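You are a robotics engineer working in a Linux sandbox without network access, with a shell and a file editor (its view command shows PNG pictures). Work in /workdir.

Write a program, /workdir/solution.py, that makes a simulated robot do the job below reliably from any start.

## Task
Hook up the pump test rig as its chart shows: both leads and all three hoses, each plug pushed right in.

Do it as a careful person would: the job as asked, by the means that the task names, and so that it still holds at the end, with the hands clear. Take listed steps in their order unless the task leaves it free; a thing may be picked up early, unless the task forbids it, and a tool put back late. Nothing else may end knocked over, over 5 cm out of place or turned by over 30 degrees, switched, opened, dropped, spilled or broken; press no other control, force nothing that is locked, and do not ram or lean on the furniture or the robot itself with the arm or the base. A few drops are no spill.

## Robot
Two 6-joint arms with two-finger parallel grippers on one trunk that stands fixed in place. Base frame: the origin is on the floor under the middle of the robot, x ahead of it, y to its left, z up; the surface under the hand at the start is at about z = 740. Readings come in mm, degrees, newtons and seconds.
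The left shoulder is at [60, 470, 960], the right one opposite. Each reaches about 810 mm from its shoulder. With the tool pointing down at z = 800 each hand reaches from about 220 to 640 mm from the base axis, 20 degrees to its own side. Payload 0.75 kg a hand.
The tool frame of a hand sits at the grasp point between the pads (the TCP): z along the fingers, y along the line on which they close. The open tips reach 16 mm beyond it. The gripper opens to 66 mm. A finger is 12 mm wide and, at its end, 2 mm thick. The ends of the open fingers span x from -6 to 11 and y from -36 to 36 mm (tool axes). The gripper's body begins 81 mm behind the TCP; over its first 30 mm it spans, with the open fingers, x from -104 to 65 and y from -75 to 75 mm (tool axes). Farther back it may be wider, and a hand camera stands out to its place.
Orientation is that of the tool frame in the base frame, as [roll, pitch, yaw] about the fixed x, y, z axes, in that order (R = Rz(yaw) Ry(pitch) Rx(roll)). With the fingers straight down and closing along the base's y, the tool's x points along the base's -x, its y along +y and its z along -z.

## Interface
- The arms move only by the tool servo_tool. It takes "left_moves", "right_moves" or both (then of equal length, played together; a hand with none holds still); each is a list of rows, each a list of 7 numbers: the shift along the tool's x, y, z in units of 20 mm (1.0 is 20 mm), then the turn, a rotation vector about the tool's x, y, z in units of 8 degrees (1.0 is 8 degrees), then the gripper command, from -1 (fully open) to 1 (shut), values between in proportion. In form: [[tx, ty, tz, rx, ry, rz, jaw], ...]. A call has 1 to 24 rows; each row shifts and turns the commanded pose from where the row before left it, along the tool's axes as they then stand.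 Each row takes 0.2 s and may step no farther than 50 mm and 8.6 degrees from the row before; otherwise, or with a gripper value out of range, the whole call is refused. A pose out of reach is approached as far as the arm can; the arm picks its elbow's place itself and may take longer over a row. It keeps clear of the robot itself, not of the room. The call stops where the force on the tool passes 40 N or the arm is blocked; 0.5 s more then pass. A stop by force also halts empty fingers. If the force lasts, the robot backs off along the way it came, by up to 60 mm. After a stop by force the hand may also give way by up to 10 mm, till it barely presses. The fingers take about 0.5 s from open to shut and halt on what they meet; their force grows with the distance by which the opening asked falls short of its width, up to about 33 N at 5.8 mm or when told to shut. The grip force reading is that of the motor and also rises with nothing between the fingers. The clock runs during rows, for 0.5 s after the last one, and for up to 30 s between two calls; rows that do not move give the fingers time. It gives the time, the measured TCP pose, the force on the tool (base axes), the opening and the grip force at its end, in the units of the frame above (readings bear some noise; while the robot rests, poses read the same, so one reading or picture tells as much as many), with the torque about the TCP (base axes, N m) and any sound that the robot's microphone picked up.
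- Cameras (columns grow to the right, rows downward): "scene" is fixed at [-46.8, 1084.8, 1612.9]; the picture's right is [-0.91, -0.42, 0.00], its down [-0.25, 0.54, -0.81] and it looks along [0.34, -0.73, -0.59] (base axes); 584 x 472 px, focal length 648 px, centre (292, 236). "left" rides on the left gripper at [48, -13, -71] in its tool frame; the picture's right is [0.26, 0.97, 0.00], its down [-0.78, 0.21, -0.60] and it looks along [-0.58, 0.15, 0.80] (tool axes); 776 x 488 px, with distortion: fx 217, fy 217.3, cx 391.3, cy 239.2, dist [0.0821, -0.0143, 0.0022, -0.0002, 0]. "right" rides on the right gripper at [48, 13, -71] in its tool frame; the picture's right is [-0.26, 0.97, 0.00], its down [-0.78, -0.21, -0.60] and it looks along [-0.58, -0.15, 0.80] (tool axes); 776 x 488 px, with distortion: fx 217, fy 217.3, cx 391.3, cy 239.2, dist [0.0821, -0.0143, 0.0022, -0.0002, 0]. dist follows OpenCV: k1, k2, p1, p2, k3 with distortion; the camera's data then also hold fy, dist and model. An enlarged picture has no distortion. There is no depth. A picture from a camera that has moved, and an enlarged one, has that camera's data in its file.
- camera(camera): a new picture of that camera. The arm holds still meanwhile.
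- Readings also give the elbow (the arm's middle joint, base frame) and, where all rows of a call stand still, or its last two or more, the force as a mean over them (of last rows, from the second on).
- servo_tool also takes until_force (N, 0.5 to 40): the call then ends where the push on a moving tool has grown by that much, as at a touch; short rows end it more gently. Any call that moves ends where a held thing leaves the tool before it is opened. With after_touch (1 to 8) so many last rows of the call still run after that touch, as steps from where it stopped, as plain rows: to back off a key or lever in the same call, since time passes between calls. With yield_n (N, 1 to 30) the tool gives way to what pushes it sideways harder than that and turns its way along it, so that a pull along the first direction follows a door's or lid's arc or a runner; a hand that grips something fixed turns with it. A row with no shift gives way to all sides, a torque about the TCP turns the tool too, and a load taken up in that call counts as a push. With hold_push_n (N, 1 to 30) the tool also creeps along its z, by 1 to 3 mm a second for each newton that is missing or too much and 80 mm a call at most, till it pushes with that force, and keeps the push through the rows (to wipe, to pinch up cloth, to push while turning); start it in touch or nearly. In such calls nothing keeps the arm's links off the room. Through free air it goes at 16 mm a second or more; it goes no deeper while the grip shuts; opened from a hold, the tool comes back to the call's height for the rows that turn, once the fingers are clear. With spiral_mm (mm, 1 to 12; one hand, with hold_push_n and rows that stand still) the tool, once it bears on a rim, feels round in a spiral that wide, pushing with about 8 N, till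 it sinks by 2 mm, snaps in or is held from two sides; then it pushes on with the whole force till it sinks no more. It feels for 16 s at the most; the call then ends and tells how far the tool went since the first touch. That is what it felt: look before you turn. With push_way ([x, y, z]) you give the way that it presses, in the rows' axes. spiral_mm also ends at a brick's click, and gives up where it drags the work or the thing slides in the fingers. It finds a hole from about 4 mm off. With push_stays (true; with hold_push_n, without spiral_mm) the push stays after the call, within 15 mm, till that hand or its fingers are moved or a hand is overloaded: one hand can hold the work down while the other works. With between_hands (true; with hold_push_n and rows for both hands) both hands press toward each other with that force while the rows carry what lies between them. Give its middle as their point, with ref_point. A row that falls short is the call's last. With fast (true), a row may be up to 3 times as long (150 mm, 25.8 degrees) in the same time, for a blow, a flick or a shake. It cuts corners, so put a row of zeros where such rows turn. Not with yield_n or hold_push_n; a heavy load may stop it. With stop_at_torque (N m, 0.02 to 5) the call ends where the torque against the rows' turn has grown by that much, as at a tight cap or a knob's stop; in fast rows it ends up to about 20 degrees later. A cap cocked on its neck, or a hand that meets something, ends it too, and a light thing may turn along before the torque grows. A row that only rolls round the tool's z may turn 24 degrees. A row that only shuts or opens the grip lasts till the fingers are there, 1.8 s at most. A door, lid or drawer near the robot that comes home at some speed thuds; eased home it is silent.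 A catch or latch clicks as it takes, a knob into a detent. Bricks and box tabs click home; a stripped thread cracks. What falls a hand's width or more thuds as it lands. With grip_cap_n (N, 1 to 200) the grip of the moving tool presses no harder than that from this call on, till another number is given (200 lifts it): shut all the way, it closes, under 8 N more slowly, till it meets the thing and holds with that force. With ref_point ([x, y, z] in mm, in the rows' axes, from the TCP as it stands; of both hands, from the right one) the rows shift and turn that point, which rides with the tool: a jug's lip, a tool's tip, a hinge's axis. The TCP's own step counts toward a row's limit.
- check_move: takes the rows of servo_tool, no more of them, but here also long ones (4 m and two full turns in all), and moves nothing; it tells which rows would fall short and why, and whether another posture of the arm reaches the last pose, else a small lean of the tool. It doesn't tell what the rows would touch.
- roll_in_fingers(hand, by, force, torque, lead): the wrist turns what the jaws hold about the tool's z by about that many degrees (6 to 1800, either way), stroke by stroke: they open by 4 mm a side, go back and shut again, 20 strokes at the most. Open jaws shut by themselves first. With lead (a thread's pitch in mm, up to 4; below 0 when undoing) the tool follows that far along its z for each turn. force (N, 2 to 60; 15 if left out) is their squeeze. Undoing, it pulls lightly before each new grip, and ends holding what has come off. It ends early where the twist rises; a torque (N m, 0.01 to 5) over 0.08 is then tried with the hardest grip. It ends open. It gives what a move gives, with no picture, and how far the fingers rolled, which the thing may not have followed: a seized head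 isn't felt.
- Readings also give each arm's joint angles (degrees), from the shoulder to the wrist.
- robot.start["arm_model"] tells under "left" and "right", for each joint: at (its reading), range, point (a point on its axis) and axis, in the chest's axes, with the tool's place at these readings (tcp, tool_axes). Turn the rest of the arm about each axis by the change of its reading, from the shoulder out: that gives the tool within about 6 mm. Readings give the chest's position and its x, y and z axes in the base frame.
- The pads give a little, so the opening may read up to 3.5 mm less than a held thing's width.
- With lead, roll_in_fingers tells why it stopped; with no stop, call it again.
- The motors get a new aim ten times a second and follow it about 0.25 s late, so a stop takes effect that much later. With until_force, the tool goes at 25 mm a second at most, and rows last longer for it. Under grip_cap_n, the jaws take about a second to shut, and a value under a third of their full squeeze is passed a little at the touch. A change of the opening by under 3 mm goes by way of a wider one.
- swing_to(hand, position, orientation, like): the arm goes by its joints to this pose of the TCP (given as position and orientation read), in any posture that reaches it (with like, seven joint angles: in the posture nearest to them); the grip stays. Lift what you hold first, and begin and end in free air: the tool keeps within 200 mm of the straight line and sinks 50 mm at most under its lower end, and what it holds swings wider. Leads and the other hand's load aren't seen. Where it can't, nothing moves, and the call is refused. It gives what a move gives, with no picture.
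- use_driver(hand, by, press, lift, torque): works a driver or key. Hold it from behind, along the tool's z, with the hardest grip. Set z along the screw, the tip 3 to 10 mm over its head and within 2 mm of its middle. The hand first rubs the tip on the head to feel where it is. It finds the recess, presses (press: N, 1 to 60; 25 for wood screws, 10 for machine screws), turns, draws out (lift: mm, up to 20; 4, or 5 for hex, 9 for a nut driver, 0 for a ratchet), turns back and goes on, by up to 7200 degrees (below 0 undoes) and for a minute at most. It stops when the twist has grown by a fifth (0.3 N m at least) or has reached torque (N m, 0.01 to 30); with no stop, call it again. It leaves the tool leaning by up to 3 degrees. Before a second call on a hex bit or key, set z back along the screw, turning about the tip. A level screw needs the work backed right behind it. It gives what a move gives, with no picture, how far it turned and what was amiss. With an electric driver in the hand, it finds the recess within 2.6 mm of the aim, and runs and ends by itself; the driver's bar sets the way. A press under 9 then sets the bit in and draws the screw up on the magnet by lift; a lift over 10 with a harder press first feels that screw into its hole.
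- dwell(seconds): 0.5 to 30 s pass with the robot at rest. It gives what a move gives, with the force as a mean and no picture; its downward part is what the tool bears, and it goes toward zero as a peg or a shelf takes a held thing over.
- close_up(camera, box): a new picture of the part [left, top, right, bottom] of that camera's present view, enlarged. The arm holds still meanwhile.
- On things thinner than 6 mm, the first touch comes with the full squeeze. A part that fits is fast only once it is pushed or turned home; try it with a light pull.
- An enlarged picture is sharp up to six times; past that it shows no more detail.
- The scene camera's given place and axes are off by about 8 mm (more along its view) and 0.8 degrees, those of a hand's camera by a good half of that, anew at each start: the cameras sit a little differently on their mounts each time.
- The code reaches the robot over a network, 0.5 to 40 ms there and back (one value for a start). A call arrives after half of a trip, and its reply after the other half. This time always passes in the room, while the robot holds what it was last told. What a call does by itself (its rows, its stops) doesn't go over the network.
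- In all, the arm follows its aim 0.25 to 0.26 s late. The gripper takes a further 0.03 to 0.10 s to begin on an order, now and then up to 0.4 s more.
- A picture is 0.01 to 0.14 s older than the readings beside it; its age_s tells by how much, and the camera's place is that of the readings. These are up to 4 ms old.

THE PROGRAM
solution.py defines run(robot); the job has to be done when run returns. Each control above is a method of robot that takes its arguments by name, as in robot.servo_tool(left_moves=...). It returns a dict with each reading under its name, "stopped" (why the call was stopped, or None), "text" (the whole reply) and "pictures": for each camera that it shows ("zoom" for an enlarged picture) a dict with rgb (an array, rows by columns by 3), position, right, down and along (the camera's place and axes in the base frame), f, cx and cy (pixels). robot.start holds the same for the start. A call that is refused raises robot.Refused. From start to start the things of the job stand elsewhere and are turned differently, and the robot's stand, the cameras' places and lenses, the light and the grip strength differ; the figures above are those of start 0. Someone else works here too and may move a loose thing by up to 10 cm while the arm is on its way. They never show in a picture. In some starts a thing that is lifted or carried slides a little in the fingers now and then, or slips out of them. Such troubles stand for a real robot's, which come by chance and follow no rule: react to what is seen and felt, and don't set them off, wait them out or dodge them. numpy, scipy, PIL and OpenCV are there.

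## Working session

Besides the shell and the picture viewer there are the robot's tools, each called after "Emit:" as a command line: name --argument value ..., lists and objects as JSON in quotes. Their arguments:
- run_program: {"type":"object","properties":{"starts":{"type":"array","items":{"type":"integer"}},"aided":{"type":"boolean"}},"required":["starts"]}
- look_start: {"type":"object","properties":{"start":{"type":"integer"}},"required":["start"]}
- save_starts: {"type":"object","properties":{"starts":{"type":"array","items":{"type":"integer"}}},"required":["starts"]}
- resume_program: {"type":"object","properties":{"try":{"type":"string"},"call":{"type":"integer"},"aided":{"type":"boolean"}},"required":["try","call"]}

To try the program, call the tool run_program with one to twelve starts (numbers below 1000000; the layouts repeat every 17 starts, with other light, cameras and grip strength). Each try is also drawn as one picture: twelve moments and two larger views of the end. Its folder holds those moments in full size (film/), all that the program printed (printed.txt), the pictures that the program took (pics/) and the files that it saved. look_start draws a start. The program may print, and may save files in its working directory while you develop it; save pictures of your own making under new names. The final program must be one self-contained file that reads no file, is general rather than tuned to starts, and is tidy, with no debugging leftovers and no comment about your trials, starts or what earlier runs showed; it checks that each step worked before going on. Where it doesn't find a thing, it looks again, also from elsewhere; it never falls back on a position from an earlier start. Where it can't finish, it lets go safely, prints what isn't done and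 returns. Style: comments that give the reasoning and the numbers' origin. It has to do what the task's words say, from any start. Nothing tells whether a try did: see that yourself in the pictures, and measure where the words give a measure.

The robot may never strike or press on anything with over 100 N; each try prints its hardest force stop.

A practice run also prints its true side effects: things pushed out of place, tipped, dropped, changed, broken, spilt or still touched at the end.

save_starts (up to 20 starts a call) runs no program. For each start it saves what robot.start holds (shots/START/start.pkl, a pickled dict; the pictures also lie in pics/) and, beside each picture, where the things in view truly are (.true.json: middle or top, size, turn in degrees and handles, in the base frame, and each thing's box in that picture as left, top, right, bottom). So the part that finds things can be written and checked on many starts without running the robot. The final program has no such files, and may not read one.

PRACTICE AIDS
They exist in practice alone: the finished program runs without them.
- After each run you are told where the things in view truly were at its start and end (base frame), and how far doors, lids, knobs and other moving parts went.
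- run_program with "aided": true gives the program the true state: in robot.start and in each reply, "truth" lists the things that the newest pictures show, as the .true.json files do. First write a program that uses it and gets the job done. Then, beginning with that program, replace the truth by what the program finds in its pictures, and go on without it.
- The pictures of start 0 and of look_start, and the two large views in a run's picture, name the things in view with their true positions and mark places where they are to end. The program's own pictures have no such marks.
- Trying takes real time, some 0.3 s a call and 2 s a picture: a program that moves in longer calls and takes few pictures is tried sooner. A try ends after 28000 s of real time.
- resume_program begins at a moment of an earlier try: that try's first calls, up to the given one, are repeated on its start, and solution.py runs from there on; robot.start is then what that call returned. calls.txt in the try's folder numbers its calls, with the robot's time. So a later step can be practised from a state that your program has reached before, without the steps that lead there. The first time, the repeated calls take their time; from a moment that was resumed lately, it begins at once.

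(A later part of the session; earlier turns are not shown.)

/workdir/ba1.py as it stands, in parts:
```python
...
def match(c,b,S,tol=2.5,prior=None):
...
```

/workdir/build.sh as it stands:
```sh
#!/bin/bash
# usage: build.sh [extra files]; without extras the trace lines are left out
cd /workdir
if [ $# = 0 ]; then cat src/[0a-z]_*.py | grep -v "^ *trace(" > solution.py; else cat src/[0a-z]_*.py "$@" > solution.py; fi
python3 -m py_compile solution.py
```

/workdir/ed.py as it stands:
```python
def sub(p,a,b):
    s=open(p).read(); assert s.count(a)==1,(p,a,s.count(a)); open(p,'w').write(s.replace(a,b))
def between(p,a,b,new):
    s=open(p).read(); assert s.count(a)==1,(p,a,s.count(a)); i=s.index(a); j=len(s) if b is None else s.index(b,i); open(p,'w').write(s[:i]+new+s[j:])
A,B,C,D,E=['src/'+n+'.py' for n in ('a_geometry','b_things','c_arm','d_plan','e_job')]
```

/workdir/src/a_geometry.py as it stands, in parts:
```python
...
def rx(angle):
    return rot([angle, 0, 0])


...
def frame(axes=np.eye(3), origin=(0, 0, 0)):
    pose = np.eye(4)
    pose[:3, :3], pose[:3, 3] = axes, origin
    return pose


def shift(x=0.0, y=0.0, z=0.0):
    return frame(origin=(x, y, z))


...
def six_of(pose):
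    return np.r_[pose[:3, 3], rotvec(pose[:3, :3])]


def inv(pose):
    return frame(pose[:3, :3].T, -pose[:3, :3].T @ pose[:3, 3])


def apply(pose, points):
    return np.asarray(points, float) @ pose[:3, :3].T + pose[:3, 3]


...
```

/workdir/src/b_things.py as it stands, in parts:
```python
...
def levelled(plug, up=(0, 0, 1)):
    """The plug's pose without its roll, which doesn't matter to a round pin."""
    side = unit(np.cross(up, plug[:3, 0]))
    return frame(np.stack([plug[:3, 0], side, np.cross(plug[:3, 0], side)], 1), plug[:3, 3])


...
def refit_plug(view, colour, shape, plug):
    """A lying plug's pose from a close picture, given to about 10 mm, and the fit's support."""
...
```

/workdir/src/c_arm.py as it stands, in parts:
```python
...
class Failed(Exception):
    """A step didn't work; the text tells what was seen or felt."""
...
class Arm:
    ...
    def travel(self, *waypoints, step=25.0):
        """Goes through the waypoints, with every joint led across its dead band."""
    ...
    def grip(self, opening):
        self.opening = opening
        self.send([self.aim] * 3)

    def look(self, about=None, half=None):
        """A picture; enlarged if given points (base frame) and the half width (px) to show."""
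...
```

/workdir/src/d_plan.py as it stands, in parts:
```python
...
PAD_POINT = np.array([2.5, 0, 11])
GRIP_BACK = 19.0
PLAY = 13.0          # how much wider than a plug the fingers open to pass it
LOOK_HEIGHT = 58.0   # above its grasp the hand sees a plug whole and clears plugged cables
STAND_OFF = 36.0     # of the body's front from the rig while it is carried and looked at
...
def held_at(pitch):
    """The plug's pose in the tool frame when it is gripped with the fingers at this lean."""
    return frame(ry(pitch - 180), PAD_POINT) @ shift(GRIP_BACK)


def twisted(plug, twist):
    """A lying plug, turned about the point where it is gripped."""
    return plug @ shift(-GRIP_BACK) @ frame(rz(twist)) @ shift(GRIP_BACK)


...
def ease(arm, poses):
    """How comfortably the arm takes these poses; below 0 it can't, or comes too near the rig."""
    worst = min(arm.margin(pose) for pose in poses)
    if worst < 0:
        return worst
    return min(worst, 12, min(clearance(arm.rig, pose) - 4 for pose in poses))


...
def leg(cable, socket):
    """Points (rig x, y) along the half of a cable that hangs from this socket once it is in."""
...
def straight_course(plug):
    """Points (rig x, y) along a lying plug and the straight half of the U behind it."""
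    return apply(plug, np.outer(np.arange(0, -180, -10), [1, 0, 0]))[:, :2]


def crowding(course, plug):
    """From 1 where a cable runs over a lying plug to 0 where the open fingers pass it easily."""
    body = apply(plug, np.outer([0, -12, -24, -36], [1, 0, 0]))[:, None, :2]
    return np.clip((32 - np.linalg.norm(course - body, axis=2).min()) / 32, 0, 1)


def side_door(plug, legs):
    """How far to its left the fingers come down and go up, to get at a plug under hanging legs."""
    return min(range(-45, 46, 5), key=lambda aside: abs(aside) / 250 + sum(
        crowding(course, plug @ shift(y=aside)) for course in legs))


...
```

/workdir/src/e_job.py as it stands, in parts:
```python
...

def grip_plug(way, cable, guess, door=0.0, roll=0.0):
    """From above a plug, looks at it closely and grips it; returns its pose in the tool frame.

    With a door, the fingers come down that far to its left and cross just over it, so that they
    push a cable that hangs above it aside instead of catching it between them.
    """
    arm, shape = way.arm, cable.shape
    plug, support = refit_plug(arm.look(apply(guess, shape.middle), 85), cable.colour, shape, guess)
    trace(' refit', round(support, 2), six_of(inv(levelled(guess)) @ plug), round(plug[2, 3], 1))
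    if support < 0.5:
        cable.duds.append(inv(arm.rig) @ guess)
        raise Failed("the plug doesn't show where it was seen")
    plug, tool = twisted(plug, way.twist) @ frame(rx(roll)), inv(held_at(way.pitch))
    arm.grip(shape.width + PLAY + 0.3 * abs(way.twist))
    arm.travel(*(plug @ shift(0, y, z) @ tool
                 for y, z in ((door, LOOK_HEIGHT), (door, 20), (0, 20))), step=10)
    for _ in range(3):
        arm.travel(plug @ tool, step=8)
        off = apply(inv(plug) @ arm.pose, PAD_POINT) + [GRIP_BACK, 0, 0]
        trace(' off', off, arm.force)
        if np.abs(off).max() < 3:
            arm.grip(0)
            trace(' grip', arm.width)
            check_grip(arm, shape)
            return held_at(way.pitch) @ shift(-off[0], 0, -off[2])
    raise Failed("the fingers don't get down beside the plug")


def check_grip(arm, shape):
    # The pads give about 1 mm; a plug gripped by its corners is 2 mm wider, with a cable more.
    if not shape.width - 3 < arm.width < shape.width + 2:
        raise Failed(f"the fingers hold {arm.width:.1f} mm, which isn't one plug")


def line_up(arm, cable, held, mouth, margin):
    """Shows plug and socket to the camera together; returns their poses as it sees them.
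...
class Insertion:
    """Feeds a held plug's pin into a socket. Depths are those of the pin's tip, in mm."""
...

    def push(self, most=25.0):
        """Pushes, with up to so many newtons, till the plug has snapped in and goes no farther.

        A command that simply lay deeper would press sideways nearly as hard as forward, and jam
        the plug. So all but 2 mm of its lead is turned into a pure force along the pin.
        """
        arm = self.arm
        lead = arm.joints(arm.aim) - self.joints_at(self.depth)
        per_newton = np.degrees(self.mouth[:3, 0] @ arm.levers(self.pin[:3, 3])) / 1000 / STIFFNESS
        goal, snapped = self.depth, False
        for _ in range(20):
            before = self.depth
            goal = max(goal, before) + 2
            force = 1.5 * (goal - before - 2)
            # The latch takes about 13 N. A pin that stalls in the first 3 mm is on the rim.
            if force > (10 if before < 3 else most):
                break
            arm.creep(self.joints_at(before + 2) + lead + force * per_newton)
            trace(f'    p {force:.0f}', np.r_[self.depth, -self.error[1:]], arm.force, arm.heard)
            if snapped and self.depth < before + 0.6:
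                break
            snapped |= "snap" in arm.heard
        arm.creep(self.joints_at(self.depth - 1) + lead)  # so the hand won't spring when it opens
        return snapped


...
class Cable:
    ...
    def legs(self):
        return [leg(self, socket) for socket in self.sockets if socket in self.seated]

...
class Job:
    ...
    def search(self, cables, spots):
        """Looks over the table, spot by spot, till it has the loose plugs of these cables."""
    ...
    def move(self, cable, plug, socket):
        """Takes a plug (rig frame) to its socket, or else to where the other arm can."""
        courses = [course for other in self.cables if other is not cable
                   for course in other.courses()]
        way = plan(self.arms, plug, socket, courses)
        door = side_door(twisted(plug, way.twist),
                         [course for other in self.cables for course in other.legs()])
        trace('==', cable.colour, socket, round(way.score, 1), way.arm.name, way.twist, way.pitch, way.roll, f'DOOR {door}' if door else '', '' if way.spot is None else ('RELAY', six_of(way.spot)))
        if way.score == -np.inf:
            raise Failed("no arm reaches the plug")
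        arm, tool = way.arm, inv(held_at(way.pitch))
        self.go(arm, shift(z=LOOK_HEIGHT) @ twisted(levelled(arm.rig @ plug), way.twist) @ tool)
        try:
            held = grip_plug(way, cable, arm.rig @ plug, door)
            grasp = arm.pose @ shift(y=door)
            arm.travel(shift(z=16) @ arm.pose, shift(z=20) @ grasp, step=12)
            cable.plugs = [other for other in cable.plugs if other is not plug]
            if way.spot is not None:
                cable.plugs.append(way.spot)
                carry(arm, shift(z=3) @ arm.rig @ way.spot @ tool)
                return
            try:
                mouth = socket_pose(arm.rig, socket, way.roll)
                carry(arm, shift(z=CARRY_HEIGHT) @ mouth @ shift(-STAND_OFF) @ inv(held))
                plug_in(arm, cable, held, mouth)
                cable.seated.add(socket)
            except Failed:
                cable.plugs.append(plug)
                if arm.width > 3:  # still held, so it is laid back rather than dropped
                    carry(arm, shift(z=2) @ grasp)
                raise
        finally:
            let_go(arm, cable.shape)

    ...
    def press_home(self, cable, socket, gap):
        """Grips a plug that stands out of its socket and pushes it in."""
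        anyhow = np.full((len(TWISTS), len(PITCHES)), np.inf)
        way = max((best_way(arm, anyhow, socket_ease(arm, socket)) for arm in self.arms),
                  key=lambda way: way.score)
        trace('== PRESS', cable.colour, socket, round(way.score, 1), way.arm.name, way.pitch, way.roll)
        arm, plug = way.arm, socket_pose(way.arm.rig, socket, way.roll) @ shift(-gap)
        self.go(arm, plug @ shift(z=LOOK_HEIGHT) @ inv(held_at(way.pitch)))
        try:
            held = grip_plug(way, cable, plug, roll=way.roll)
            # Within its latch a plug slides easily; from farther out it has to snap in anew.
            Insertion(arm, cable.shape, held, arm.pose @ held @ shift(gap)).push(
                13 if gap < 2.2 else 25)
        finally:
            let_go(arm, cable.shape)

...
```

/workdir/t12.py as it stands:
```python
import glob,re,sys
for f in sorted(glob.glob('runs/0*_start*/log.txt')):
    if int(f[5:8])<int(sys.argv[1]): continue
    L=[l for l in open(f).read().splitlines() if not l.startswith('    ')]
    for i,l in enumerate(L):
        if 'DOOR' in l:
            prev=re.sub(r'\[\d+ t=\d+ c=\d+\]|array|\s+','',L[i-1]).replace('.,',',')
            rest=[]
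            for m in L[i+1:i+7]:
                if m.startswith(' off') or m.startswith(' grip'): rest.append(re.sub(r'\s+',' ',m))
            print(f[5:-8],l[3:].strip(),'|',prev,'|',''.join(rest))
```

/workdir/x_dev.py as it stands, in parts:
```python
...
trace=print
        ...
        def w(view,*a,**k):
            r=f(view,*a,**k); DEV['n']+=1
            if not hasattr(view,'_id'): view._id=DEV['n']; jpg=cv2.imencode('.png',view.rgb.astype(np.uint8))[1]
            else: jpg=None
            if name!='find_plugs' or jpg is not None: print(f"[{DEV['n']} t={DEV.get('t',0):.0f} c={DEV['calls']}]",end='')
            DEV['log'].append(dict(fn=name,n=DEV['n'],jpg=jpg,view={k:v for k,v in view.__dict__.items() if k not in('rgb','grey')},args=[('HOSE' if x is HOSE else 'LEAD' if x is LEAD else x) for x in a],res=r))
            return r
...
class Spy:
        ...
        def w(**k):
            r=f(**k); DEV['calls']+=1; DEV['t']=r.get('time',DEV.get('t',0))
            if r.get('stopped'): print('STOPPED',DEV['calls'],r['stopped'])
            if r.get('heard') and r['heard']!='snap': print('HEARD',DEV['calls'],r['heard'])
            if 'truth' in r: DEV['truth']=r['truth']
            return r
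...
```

```bash
cd /workdir && python3 - <<'EOF'
from ed import *
between(D,'def side_door(',None,'''def side_door(way, plug, legs):
    """How far to its left the fingers come down and go up, to get at a plug under hanging legs."""
    def cost(aside):
        door = twisted(levelled(plug), way.twist) @ shift(y=aside)
        poses = [way.arm.rig @ door @ shift(z=z) @ inv(held_at(way.pitch))
                 for z in (OVER_PLUG, LOOK_HEIGHT)]
        if aside and ease(way.arm, poses) < 0:
            return np.inf
        return abs(aside) / 250 + sum(crowding(course, door) for course in legs)

    return min(range(-45, 46, 5), key=cost)


def best_order(cables):
    """The order in which the plugs are least covered by other cables."""
    def stubborn(plug):
        # A plugged cable is easy to push aside 60 to 95 mm off the rig. Nearer in, its boot
        # holds it stiff; farther out it hangs too low for the fingers.
        return np.interp(plug[0, 3], [-130, -95, -60, -35], [4, 1, 1, 4])

    def cost(early, late):
        return (sum(crowding(leg(early, socket), plug) * stubborn(plug)
                    for socket in early.sockets for plug in late.plugs)
                + sum(crowding(straight_course(other), plug)
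                      for other in late.plugs for plug in early.plugs))

    costs = {pair: cost(*pair) for pair in itertools.permutations(cables, 2)}
    return min(itertools.permutations(cables),
               key=lambda order: sum(costs[pair] for pair in itertools.combinations(order, 2)))
''')
sub(D,'''LOOK_HEIGHT = 58.0 ''','''OVER_PLUG = 20.0     # this far above its grasp the fingertips just pass over a lying plug
LOOK_HEIGHT = 58.0 ''')
between(E,'def grip_plug(','def check_grip(','''def look_closely(arm, cable, guess):
    """From above a plug, finds its exact pose; if a cable hides it, looks from either side."""
    above = arm.pose
    for aside in (0, -25, 25):
        if aside and ease(arm, [shift(y=aside) @ above]) >= 0:
            arm.travel(shift(y=aside) @ above, step=12)
        view = arm.look(apply(guess, cable.shape.middle), 85)
        plug, support = refit_plug(view, cable.colour, cable.shape, guess)
        trace(' refit', round(support, 2), six_of(inv(levelled(guess)) @ plug), round(plug[2, 3], 1))
        if support >= 0.5:
            return plug
    cable.duds.append(inv(arm.rig) @ guess)
    raise Failed("the plug doesn't show where it was seen")


def grip_plug(way, shape, plug, door=0.0):
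    """From above a plug, comes down and grips it; returns its pose in the tool frame.

    With a door, the fingers come down that far to its left and cross just over it, so that they
    push a cable that hangs above it aside instead of catching it between them.
    """
    arm, plug, tool = way.arm, twisted(plug, way.twist), inv(held_at(way.pitch))
    arm.grip(shape.width + PLAY + 0.3 * abs(way.twist))
    arm.travel(*(plug @ shift(0, y, z) @ tool
                 for y, z in ((door, LOOK_HEIGHT), (door, OVER_PLUG), (0, OVER_PLUG))), step=10)
    for _ in range(3):
        arm.travel(plug @ tool, step=8)
        off = apply(inv(plug) @ arm.pose, PAD_POINT) + [GRIP_BACK, 0, 0]
        trace(' off', off, arm.force)
        if np.abs(off).max() < 3:
            arm.grip(0)
            trace(' grip', arm.width)
            check_grip(arm, shape)
            return held_at(way.pitch) @ shift(-off[0], 0, -off[2])
    raise Failed("the fingers don't get down beside the plug")


''')
sub(E,'''    def push(self, most=25.0):
        """Pushes, with up to so many newtons, till the plug has snapped in and goes no farther.
''','''    def push(self, latched_at=np.inf):
        """Pushes till the plug goes no farther; says if it was heard to snap in.

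        A plug that is in its latch already won't snap; it is known to be from a depth on.
''')
sub(E,'''            # The latch takes about 13 N. A pin that stalls in the first 3 mm is on the rim.
            if force > (10 if before < 3 else most):''','''            # The latch takes 5 to 17 N. A pin that stalls in the first 3 mm is on the rim.
            if force > (10 if before < 3 else 13 if before > latched_at else 22):''')
sub(E,'''        door = side_door(twisted(plug, way.twist),
                         [course for other in self.cables for course in other.legs()])
        trace('==', cable.colour, socket, round(way.score, 1), way.arm.name, way.twist, way.pitch, way.roll, f'DOOR {door}' if door else '', '' if way.spot is None else ('RELAY', six_of(way.spot)))
        if way.score == -np.inf:
            raise Failed("no arm reaches the plug")
''','''        if way.score == -np.inf:
            raise Failed("no arm reaches the plug")
        door = side_door(way, plug, [course for other in self.cables for course in other.legs()])
        trace('==', cable.colour, socket, round(way.score, 1), way.arm.name, way.twist, way.pitch, way.roll, f'DOOR {door}' if door else '', '' if way.spot is None else ('RELAY', six_of(way.spot)))
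''')
sub(E,'''            held = grip_plug(way, cable, arm.rig @ plug, door)
''','''            held = grip_plug(way, cable.shape, look_closely(arm, cable, arm.rig @ plug), door)
''')
sub(E,'shift(z=16) @ arm.pose, shift(z=20) @ grasp','shift(z=OVER_PLUG - 4) @ arm.pose, shift(z=OVER_PLUG) @ grasp')
sub(E,'''            held = grip_plug(way, cable, plug, roll=way.roll)
            # Within its latch a plug slides easily; from farther out it has to snap in anew.
            Insertion(arm, cable.shape, held, arm.pose @ held @ shift(gap)).push(
                13 if gap < 2.2 else 25)
''','''            held = grip_plug(way, cable.shape, look_closely(arm, cable, plug) @ frame(rx(way.roll)))
            insertion = Insertion(arm, cable.shape, held, arm.pose @ held @ shift(gap))
            insertion.push(latched_at=cable.shape.pin - 1)
''')
sub(E,'"""Takes a plug (rig frame) to its socket, or else to where the other arm can."""','"""Takes a plug (rig frame) to its socket, or to a spot where it can be gripped anew."""')
EOF
./build.sh x_dev.py && echo ok
```

```text
ok
```

Emit:
run_program --starts '[11,8,5,6,13,15,16]' --aided true

```text
start 11: the program ran to its end; ended at 636 s after 416 calls; force stops 0; side effects: none; picture: runs/021_start11/film.png
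truly, at the start (base frame, mm): red lead middle [322.0, 355.0, 743.0]; red power plug middle [435.0, 404.0, 748.0], turned -83.0 degrees; red power plug middle [444.0, 335.0, 748.0], turned -83.0 degrees; black lead middle [357.0, 167.0, 743.0]; black power plug middle [442.0, 258.0, 748.0], turned -59.0 degrees; black power plug middle [477.0, 198.0, 748.0], turned -59.0 degrees; blue hose middle [326.0, 55.0, 744.0]; blue hose plug middle [421.0, 137.0, 748.0], turned -66.0 degrees; blue hose plug middle [450.0, 73.0, 748.0], turned -66.0 degrees; yellow hose middle [317.0, -67.0, 744.0]; yellow hose plug middle [432.0, -18.0, 748.0], turned -83.0 degrees; yellow hose plug middle [440.0, -87.0, 748.0], turned -83.0 degrees; green hose middle [348.0, -166.0, 744.0]; green hose plug middle [472.0, -177.0, 748.0], turned -111.0 degrees; green hose plug middle [447.0, -242.0, 748.0], turned -111.0 degrees; cell pack middle [320.0, -355.0, 748.0], turned 0.0 degrees
truly, at the end (base frame, mm): red lead middle [398.0, 346.0, 767.0]; red power plug middle [510.0, 418.0, 792.0], turned -90.0 degrees; red power plug middle [510.0, 268.0, 792.0], turned -90.0 degrees; black lead middle [400.0, 269.0, 766.0]; black power plug middle [509.0, 358.0, 792.0], turned -90.0 degrees; black power plug middle [510.0, 179.0, 792.0], turned -90.0 degrees; blue hose middle [397.0, 56.0, 768.0]; blue hose plug middle [512.0, 123.0, 792.0], turned -90.0 degrees; blue hose plug middle [512.0, -12.0, 792.0], turned -89.0 degrees; yellow hose middle [409.0, -53.0, 769.0]; yellow hose plug middle [512.0, 67.0, 792.0], turned -91.0 degrees; yellow hose plug middle [512.0, -170.0, 792.0], turned -90.0 degrees; green hose middle [398.0, -160.0, 766.0]; green hose plug middle [512.0, -82.0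, 792.0], turned -90.0 degrees; green hose plug middle [512.0, -234.0, 792.0], turned -90.0 degrees; brown spares box right front ear middle [280.0, -521.0, 741.0], turned to -0.0 degrees (shut 90.0, open 0.0)
truly, parts that move: brown spares box right front ear turns from 90 (shut) to 0 (open) degrees: -0 at the start, -0 to -0 on the way, -0 at the end
All ten plugs are seen right in. missed 0 relay 0 door 3 press 0 stops 0 heard [] calls 416 []

start 8: the program ran to its end; ended at 627 s after 417 calls; force stops 0; side effects: none; picture: runs/021_start8/film.png
truly, at the start (base frame, mm): red lead middle [269.0, 248.0, 743.0]; red power plug middle [389.0, 278.0, 748.0], turned -93.0 degrees; red power plug middle [386.0, 208.0, 748.0], turned -93.0 degrees; black lead middle [317.0, 102.0, 743.0]; black power plug middle [429.0, 154.0, 748.0], turned -82.0 degrees; black power plug middle [439.0, 85.0, 748.0], turned -82.0 degrees; blue hose middle [355.0, -3.0, 744.0]; blue hose plug middle [473.0, 38.0, 748.0], turned -87.0 degrees; blue hose plug middle [477.0, -32.0, 748.0], turned -87.0 degrees; yellow hose middle [317.0, -195.0, 744.0]; yellow hose plug middle [409.0, -110.0, 748.0], turned -63.0 degrees; yellow hose plug middle [440.0, -172.0, 748.0], turned -63.0 degrees; green hose middle [349.0, -362.0, 744.0]; green hose plug middle [447.0, -284.0, 748.0], turned -67.0 degrees; green hose plug middle [473.0, -348.0, 748.0], turned -67.0 degrees
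truly, at the end (base frame, mm): red lead middle [398.0, 244.0, 766.0]; red power plug middle [510.0, 318.0, 792.0], turned -90.0 degrees; red power plug middle [510.0, 168.0, 792.0], turned -90.0 degrees; black lead middle [400.0, 167.0, 768.0]; black power plug middle [509.0, 258.0, 793.0], turned -90.0 degrees; black power plug middle [510.0, 79.0, 792.0], turned -89.0 degrees; blue hose middle [397.0, -44.0, 767.0]; blue hose plug middle [512.0, 23.0, 792.0], turned -90.0 degrees; blue hose plug middle [512.0, -112.0, 792.0], turned -90.0 degrees; yellow hose middle [408.0, -150.0, 770.0]; yellow hose plug middle [512.0, -33.0, 792.0], turned -90.0 degrees; yellow hose plug middle [512.0, -270.0, 792.0], turned -90.0 degrees; green hose middle [398.0, -259.0, 768.0]; green hose plug middle [512.0, -182.0, 792.0], turned -90.0 degrees; green hose plug middle [512.0, -334.0, 792.0], turned -90.0 degrees; cell pack middle [320.0, -455.0, 748.0], turned 0.0 degrees
All ten plugs are seen right in. missed 0 relay 0 door 3 press 0 stops 0 heard [] calls 417 []

start 5: the program ran to its end; ended at 692 s after 441 calls; force stops 0; side effects: none; picture: runs/021_start5/film.png
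truly, at the start (base frame, mm): red lead middle [358.0, 350.0, 743.0]; red power plug middle [442.0, 442.0, 748.0], turned -59.0 degrees; red power plug middle [477.0, 382.0, 748.0], turned -57.0 degrees; black lead middle [306.0, 247.0, 743.0]; black power plug middle [420.0, 286.0, 748.0], turned -86.0 degrees; black power plug middle [427.0, 232.0, 748.0], turned -84.0 degrees; blue hose middle [291.0, 143.0, 744.0]; blue hose plug middle [419.0, 131.0, 748.0], turned -101.0 degrees; blue hose plug middle [388.0, 72.0, 748.0], turned -112.0 degrees; yellow hose middle [334.0, 0.0, 744.0]; yellow hose plug middle [453.0, -43.0, 748.0], turned -124.0 degrees; yellow hose plug middle [409.0, -98.0, 748.0], turned -125.0 degrees; green hose middle [354.0, -215.0, 744.0]; green hose plug middle [480.0, -211.0, 748.0], turned -104.0 degrees; green hose plug middle [462.0, -279.0, 748.0], turned -104.0 degrees; cell pack middle [320.0, -355.0, 748.0], turned 0.0 degrees
truly, at the end (base frame, mm): red lead middle [397.0, 345.0, 767.0]; red power plug middle [510.0, 418.0, 792.0], turned -90.0 degrees; red power plug middle [510.0, 268.0, 792.0], turned -90.0 degrees; black lead middle [400.0, 267.0, 766.0]; black power plug middle [510.0, 358.0, 792.0], turned -89.0 degrees; black power plug middle [510.0, 179.0, 792.0], turned -90.0 degrees; blue hose middle [397.0, 54.0, 767.0]; blue hose plug middle [512.0, 123.0, 792.0], turned -90.0 degrees; blue hose plug middle [512.0, -12.0, 792.0], turned -90.0 degrees; yellow hose middle [409.0, -49.0, 766.0]; yellow hose plug middle [512.0, 67.0, 792.0], turned -89.0 degrees; yellow hose plug middle [512.0, -169.0, 792.0], turned -91.0 degrees; green hose middle [398.0, -160.0, 766.0]; green hose plug middle [512.0,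 -82.0, 792.0], turned -90.0 degrees; green hose plug middle [512.0, -234.0, 792.0], turned -89.0 degrees; brown spares box right front ear middle [280.0, -521.0, 741.0], turned to -0.0 degrees (shut 90.0, open 0.0)
truly, parts that move: brown spares box right front ear turns from 90 (shut) to 0 (open) degrees: -0 at the start, -0 to -0 on the way, -0 at the end
All ten plugs are seen right in. missed 0 relay 0 door 3 press 1 stops 0 heard [] calls 441 []

start 6: the program ran to its end; ended at 625 s after 412 calls; force stops 0; side effects: none; picture: runs/021_start6/film.png
truly, at the start (base frame, mm): red lead middle [276.0, 326.0, 743.0]; red power plug middle [395.0, 357.0, 748.0], turned -92.0 degrees; red power plug middle [393.0, 287.0, 748.0], turned -92.0 degrees; black lead middle [328.0, 128.0, 743.0]; black power plug middle [430.0, 198.0, 748.0], turned -72.0 degrees; black power plug middle [452.0, 131.0, 748.0], turned -72.0 degrees; blue hose middle [304.0, 66.0, 746.0]; blue hose plug middle [426.0, 87.0, 749.0], turned -100.0 degrees; blue hose plug middle [421.0, 16.0, 748.0], turned -94.0 degrees; yellow hose middle [268.0, -137.0, 744.0]; yellow hose plug middle [383.0, -87.0, 748.0], turned -83.0 degrees; yellow hose plug middle [392.0, -156.0, 748.0], turned -83.0 degrees; green hose middle [287.0, -277.0, 744.0]; green hose plug middle [401.0, -225.0, 748.0], turned -82.0 degrees; green hose plug middle [411.0, -295.0, 748.0], turned -82.0 degrees; cell pack middle [320.0, -405.0, 748.0], turned 0.0 degrees
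truly, at the end (base frame, mm): red lead middle [398.0, 295.0, 766.0]; red power plug middle [510.0, 368.0, 792.0], turned -89.0 degrees; red power plug middle [510.0, 218.0, 792.0], turned -90.0 degrees; black lead middle [400.0, 217.0, 767.0]; black power plug middle [510.0, 308.0, 792.0], turned -89.0 degrees; black power plug middle [510.0, 129.0, 792.0], turned -89.0 degrees; blue hose middle [397.0, 7.0, 767.0]; blue hose plug middle [512.0, 73.0, 792.0], turned -90.0 degrees; blue hose plug middle [512.0, -62.0, 792.0], turned -90.0 degrees; yellow hose middle [409.0, -100.0, 770.0]; yellow hose plug middle [512.0, 17.0, 792.0], turned -90.0 degrees; yellow hose plug middle [512.0, -220.0, 792.0], turned -90.0 degrees; green hose middle [398.0, -210.0, 768.0]; green hose plug middle [512.0, -132.0, 792.0], turned -90.0 degrees; green hose plug middle [512.0, -284.0, 792.0], turned -90.0 degrees; cell pack middle [320.0, -405.0, 748.0], turned 0.0 degrees
All ten plugs are seen right in. missed 0 relay 0 door 1 press 0 stops 0 heard [] calls 412 []

start 13: the program ran to its end; ended at 661 s after 422 calls; force stops 0; side effects: none; picture: runs/021_start13/film.png
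truly, at the start (base frame, mm): red lead middle [341.0, 305.0, 743.0]; red power plug middle [465.0, 299.0, 748.0], turned -109.0 degrees; red power plug middle [442.0, 233.0, 748.0], turned -109.0 degrees; black lead middle [317.0, 155.0, 743.0]; black power plug middle [437.0, 128.0, 748.0], turned -119.0 degrees; black power plug middle [403.0, 67.0, 748.0], turned -119.0 degrees; blue hose middle [349.0, -73.0, 744.0]; blue hose plug middle [455.0, -8.0, 748.0], turned -75.0 degrees; blue hose plug middle [474.0, -75.0, 748.0], turned -75.0 degrees; yellow hose middle [262.0, -214.0, 746.0]; yellow hose plug middle [381.0, -174.0, 748.0], turned -93.0 degrees; yellow hose plug middle [383.0, -246.0, 749.0], turned -87.0 degrees; green hose middle [305.0, -275.0, 744.0]; green hose plug middle [430.0, -289.0, 748.0], turned -113.0 degrees; green hose plug middle [403.0, -354.0, 748.0], turned -113.0 degrees; cell pack middle [320.0, -505.0, 748.0], turned 0.0 degrees
truly, at the end (base frame, mm): red lead middle [398.0, 194.0, 767.0]; red power plug middle [510.0, 268.0, 792.0], turned -90.0 degrees; red power plug middle [510.0, 118.0, 792.0], turned -89.0 degrees; black lead middle [400.0, 117.0, 766.0]; black power plug middle [510.0, 208.0, 792.0], turned -89.0 degrees; black power plug middle [510.0, 29.0, 792.0], turned -90.0 degrees; blue hose middle [397.0, -93.0, 767.0]; blue hose plug middle [512.0, -27.0, 792.0], turned -90.0 degrees; blue hose plug middle [512.0, -162.0, 792.0], turned -90.0 degrees; yellow hose middle [407.0, -202.0, 774.0]; yellow hose plug middle [512.0, -83.0, 792.0], turned -90.0 degrees; yellow hose plug middle [512.0, -320.0, 792.0], turned -90.0 degrees; green hose middle [398.0, -309.0, 767.0]; green hose plug middle [512.0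, -232.0, 792.0], turned -90.0 degrees; green hose plug middle [512.0, -384.0, 792.0], turned -90.0 degrees; cell pack middle [320.0, -505.0, 748.0], turned 0.0 degrees
All ten plugs are seen right in. missed 0 relay 0 door 2 press 0 stops 0 heard [] calls 422 []

start 15: the program ran to its end; ended at 636 s after 421 calls; force stops 0; side effects: none; picture: runs/021_start15/film.png
truly, at the start (base frame, mm): red lead middle [275.0, 313.0, 743.0]; red power plug middle [398.0, 300.0, 748.0], turned -112.0 degrees; red power plug middle [371.0, 235.0, 748.0], turned -112.0 degrees; black lead middle [390.0, 237.0, 743.0]; black power plug middle [499.0, 295.0, 748.0], turned -79.0 degrees; black power plug middle [513.0, 227.0, 748.0], turned -79.0 degrees; blue hose middle [349.0, 96.0, 744.0]; blue hose plug middle [473.0, 114.0, 748.0], turned -98.0 degrees; blue hose plug middle [463.0, 44.0, 748.0], turned -98.0 degrees; yellow hose middle [351.0, -86.0, 744.0]; yellow hose plug middle [468.0, -40.0, 748.0], turned -85.0 degrees; yellow hose plug middle [474.0, -110.0, 748.0], turned -85.0 degrees; green hose middle [331.0, -186.0, 744.0]; green hose plug middle [456.0, -179.0, 748.0], turned -103.0 degrees; green hose plug middle [440.0, -247.0, 748.0], turned -103.0 degrees; cell pack middle [370.0, -355.0, 748.0], turned 0.0 degrees
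truly, at the end (base frame, mm): red lead middle [447.0, 344.0, 767.0]; red power plug middle [559.0, 418.0, 792.0], turned -89.0 degrees; red power plug middle [560.0, 268.0, 791.0], turned -90.0 degrees; black lead middle [451.0, 267.0, 766.0]; black power plug middle [560.0, 358.0, 792.0], turned -90.0 degrees; black power plug middle [560.0, 179.0, 792.0], turned -90.0 degrees; blue hose middle [447.0, 56.0, 767.0]; blue hose plug middle [562.0, 123.0, 792.0], turned -90.0 degrees; blue hose plug middle [562.0, -12.0, 792.0], turned -91.0 degrees; yellow hose middle [458.0, -51.0, 771.0]; yellow hose plug middle [562.0, 66.0, 792.0], turned -88.0 degrees; yellow hose plug middle [562.0, -170.0, 792.0], turned -90.0 degrees; green hose middle [448.0, -159.0, 767.0]; green hose plug middle [562.0, -82.0, 792.0], turned -90.0 degrees; green hose plug middle [562.0, -234.0, 792.0], turned -90.0 degrees; brown spares box right front ear middle [330.0, -521.0, 741.0], turned to -0.0 degrees (shut 90.0, open 0.0)
truly, parts that move: brown spares box right front ear turns from 90 (shut) to 0 (open) degrees: -0 at the start, -0 to -0 on the way, -0 at the end; brown spares box inner wall turns from 90 (shut) to 0 (open) degrees: -0 at the start, -0 to -0 on the way, -0 at the end
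All ten plugs are seen right in. missed 0 relay 0 door 3 press 0 stops 0 heard [] calls 421 []

start 16: the program ran to its end; ended at 679 s after 426 calls; force stops 0; side effects: none; picture: runs/021_start16/film.png
truly, at the start (base frame, mm): red lead middle [282.0, 330.0, 743.0]; red power plug middle [398.0, 374.0, 748.0], turned -85.0 degrees; red power plug middle [403.0, 304.0, 748.0], turned -86.0 degrees; black lead middle [295.0, 228.0, 743.0]; black power plug middle [417.0, 248.0, 748.0], turned -97.0 degrees; black power plug middle [409.0, 178.0, 748.0], turned -97.0 degrees; blue hose middle [268.0, 61.0, 746.0]; blue hose plug middle [390.0, 85.0, 748.0], turned -95.0 degrees; blue hose plug middle [385.0, 15.0, 748.0], turned -95.0 degrees; yellow hose middle [334.0, 7.0, 744.0]; yellow hose plug middle [459.0, 17.0, 748.0], turned -101.0 degrees; yellow hose plug middle [445.0, -51.0, 748.0], turned -101.0 degrees; green hose middle [283.0, -198.0, 744.0]; green hose plug middle [409.0, -191.0, 748.0], turned -103.0 degrees; green hose plug middle [393.0, -259.0, 748.0], turned -103.0 degrees; cell pack middle [320.0, -405.0, 748.0], turned 0.0 degrees
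truly, at the end (base frame, mm): red lead middle [397.0, 294.0, 766.0]; red power plug middle [510.0, 368.0, 792.0], turned -90.0 degrees; red power plug middle [510.0, 218.0, 791.0], turned -90.0 degrees; black lead middle [400.0, 216.0, 767.0]; black power plug middle [510.0, 308.0, 792.0], turned -89.0 degrees; black power plug middle [510.0, 129.0, 792.0], turned -90.0 degrees; blue hose middle [397.0, 3.0, 767.0]; blue hose plug middle [512.0, 73.0, 791.0], turned -90.0 degrees; blue hose plug middle [512.0, -62.0, 792.0], turned -90.0 degrees; yellow hose middle [408.0, -101.0, 770.0]; yellow hose plug middle [512.0, 17.0, 792.0], turned -90.0 degrees; yellow hose plug middle [512.0, -220.0, 792.0], turned -90.0 degrees; green hose middle [398.0, -210.0, 767.0]; green hose plug middle [512.0, -132.0, 792.0], turned -90.0 degrees; green hose plug middle [512.0, -284.0, 792.0], turned -90.0 degrees; cell pack middle [320.0, -405.0, 748.0], turned 0.0 degrees
truly, parts that move: brown spares box inner wall turns from 90 (shut) to 0 (open) degrees: -0 at the start, -0 to -0 on the way, -0 at the end
All ten plugs are seen right in. missed 0 relay 0 door 1 press 0 stops 0 heard [] calls 426 []
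```

```bash
cd /workdir && cp -r src tmp/src_021 && python3 t12.py 21 | cut -c1-230; cat > t14.py <<'EOF'
import glob,re,sys,collections,numpy as np
S=collections.defaultdict(list)
for f in sorted(glob.glob('runs/0*_start*/log.txt')):
    if int(f[5:8])<int(sys.argv[1]): continue
    tag=f[5:8]+'/'+f.split('start')[1].split('/')[0]
    for l in open(f):
        m=re.search(r'\[(\d+) t=\d+ c=\d+\] (refit|held|socket) ([\d.]+)',l)
        if m: S[m[2]].append((float(m[3]),tag+'#'+m[1]))
        m=re.match(r' grip ([\d.]+)',l)
        if m: S['grip-'].append((-float(m[1]),tag))
        m=re.search(r'inspect ([A-Z ]+) (\S+)',l)
        if m: S['gap-'].append((-float(m[2]) if m[2]!='None' else -99,tag+' '+m[1]))
        m=re.match(r'== (\w+) [A-Z ]+ ([-\d.]+)',l)
        if m: S['score'].append((float(m[2]),tag+' '+m[1]))
for k,v in S.items(): print(k,len(v),sorted(v)[:9])
EOF
python3 t14.py 21
```

```text
021_start11 red SUPPLY OUT 7.2 left 10 35 10 DOOR -20 | red[(0.88,([-65,154,-43.]),5)] |  off [-0.2 0.3 0.2] [-1.4 0.6 1.4] grip 14.8
021_start11 yellow GAUGE IN 10.5 right 0 40 0 DOOR 45 | yellow[(0.63,([-70,-273,-42.]),-29)] |  off [0.1 2.2 6.1] [0.2 1.3 1.9] off [-0. 1. 1.1] [-0.3 1. 1.7] grip 15.8
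021_start11 blue TANK FEED 9.0 left 0 30 -20 DOOR 20 | blue[(0.64,([-57,-108,-42.]),12)] |  off [ 2. -0.5 2.6] [-2.4 3.7 3.4] grip 17.7
021_start13 yellow PUMP OUT 7.2 right -10 35 0 DOOR -5 | yellow[(0.88,([-125,-199,-44.]),21)] |  off [ 1. -1.6 0.2] [-1.1 -2.1 2.2] grip 16.0
021_start13 green TANK RETURN 7.2 right -10 35 0 DOOR 40 | green[(0.71,([-77,-312,-44.]),7)] |  off [ 2.8 -1.2 2.3] [-0.7 -1.2 3.6] grip 15.7
021_start15 black TIMER OUT 8.5 left 0 25 10 DOOR 20 | black[(0.88,([-60,121,-44.]),10)] |  off [ 1.4 -0.1 1.8] [-1.3 1.8 1.5] grip 15.7
021_start15 yellow PUMP OUT -4.7 right 0 40 30 DOOR -5 | yellow[(0.86,([-92,-214,-44.]),25)] |  off [ 0.4 1.1 -0.2] [-0.5 -3. 2.8] grip 15.6
021_start15 green TANK RETURN 7.5 right -10 25 0 DOOR -5 | green[(0.86,([-101,-344,-43.]),19)] |  off [-1. 0.4 -1.4] [-0.7 0.7 1.4] grip 16.0
021_start16 black TIMER OUT 10.5 left 0 30 10 DOOR 30 | black[(0.88,([-90,128,-44.]),19)] |  off [ 0.6 -1.7 0.7] [-1.8 2.2 1.4] grip 14.8
021_start5 red SUPPLY OUT 9.8 left 0 35 10 DOOR -5 | red[(0.88,([-33,209,-43.]),32)] |  off [0.4 1.7 0.7] [-1.4 0.9 0.9] grip 14.8
021_start5 black TIMER OUT 9.0 left 0 30 20 DOOR 40 | black[(0.71,([-88,115,-45.]),14)] |  off [ 0.4 -2.4 1.2] [-0.6 2.3 2.3] grip 15.1
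021_start5 green TANK RETURN 12.0 right 0 30 0 DOOR 15 | green[(0.82,([-32,-395,-43.]),-17)] |  off [0.5 3.6 3.1] [-2.7 -1.5 7.9] off [1. 2.5 1.9] [-0.3 0.9 7.6] grip 15.8
021_start6 black TIMER OUT 10.5 left 0 30 10 DOOR -10 | black[(0.86,([-79,73,-45.]),11)] |  off [0.3 0.3 2.9] [ 0.4 -1.1 1.4] grip 15.1
021_start8 black TIMER OUT 10.5 left 0 30 10 DOOR -20 | black[(0.88,([-81,81,-43.]),9)] |  off [ 0.5 -0.7 3.1] [ 1.1 -0.3 0.9] off [-0.2 0.4 -0.4] [-2.4 2.7 1.3] grip 16.2
021_start8 yellow PUMP OUT 7.0 right -20 30 0 DOOR -30 | yellow[(0.85,([-72,-247,-44.]),27),(0.62,([-103,-183,-44.]),27)] |  off [2. 1.3 2.1] [-0.8 -2.6 1.5] grip 16.1
021_start8 green TANK RETURN 4.0 right -20 40 0 DOOR -10 | green[(0.88,([-67,-356,-43.]),18)] |  off [ 2.1 -0.2 0.2] [-1.5 -1.9 3. ] grip 16.3
score 70 [(-4.7, '021/15 yellow'), (1.0, '021/15 red'), (1.5, '021/8 green'), (2.0, '021/13 red'), (2.2, '021/6 green'), (2.6, '021/6 red'), (2.8, '021/11 red'), (2.8, '021/5 yellow'), (3.3, '021/15 blue')]
refit 71 [(0.64, '021/13#45'), (0.68, '021/11#17'), (0.73, '021/11#54'), (0.75, '021/13#56'), (0.78, '021/16#30'), (0.79, '021/16#34'), (0.79, '021/6#30'), (0.8, '021/5#37'), (0.83, '021/8#41')]
grip- 71 [(-17.7, '021/11'), (-17.6, '021/6'), (-17.4, '021/11'), (-17.4, '021/6'), (-17.3, '021/15'), (-17.1, '021/5'), (-16.9, '021/16'), (-16.4, '021/16'), (-16.3, '021/8')]
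held 72 [(0.62, '021/11#43'), (0.63, '021/11#34'), (0.63, '021/16#27'), (0.64, '021/13#26'), (0.66, '021/13#30'), (0.69, '021/11#26'), (0.7, '021/11#30'), (0.7, '021/11#47'), (0.7, '021/6#22')]
socket 70 [(0.5, '021/11#39'), (0.5, '021/11#56'), (0.5, '021/13#31'), (0.5, '021/13#58'), (0.5, '021/15#44'), (0.5, '021/15#60'), (0.5, '021/16#28'), (0.5, '021/16#45'), (0.5, '021/16#57')]
gap- 71 [(-1.84, '021/5 GAUGE IN'), (-0.7, '021/5 GAUGE OUT'), (-0.58, '021/5 GAUGE IN'), (-0.41, '021/13 GAUGE OUT'), (-0.4, '021/16 PUMP IN'), (-0.38, '021/15 PUMP OUT'), (-0.36, '021/13 GAUGE IN'), (-0.31, '021/5 PUMP OUT'), (-0.3, '021/6 GAUGE IN')]
```

View /workdir/runs/021_start13/film.png

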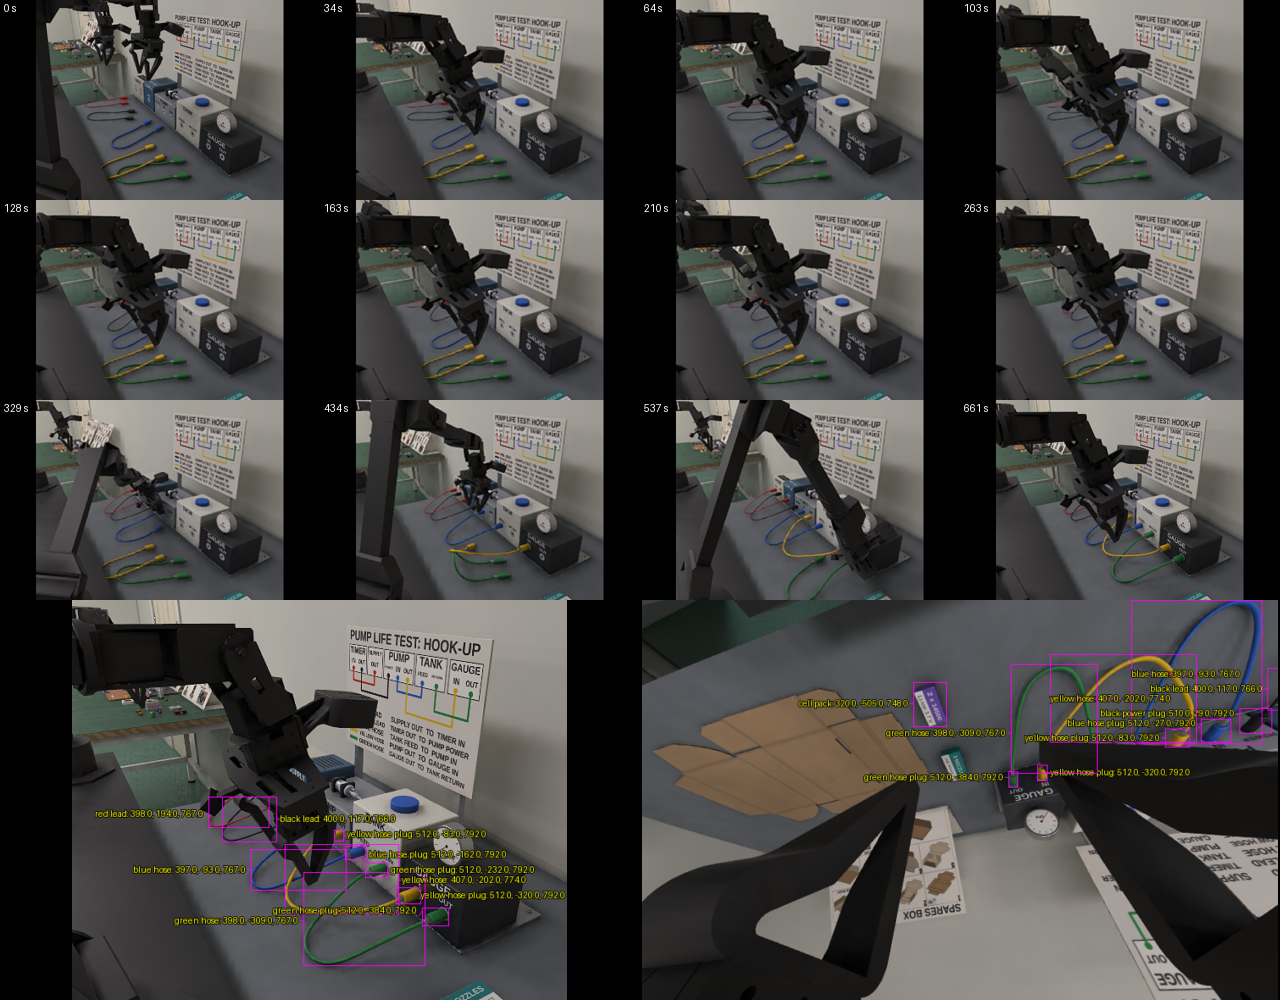

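```bash
cd /workdir && python3 - <<'EOF'
from ed import *
sub(E,'''                if arm.width > 3:  # still held, so it is laid back rather than dropped
''','''                arm.grip(0)
                if arm.width > cable.shape.width - 3:  # still held: lay it back, don't drop it
''')
EOF
cat > x_fault.py <<'EOF'

# development only: exercises the program's own recovery paths
_plug_in=plug_in; _plan=plan; _N=dict(p=0,r=0)
def plug_in(arm,cable,held,mouth):
    _N['p']+=1
    if _N['p'] in (1,4,9,12):
        print('FAULT lose',cable.colour); arm.grip(45); arm.grip(0)
    if _N['p'] in (7,):
        line_up(arm,cable,held,mouth,4); raise Failed('FAULT layback')
    return _plug_in(arm,cable,held,mouth)
def plan(arms,plug,socket,courses):
    _N['r']+=1
    if _N['r'] not in (6,14): return _plan(arms,plug,socket,courses)
    global best_way
    real=best_way; n=[0]
    def fake(*a,**k):
        n[0]+=1; w=real(*a,**k)
        return w._replace(score=-np.inf) if n[0]<=2 else w
    best_way=fake
    try: return _plan(arms,plug,socket,courses)
    finally: best_way=real
EOF
./build.sh x_dev.py x_fault.py && echo ok
```

```text
ok
```

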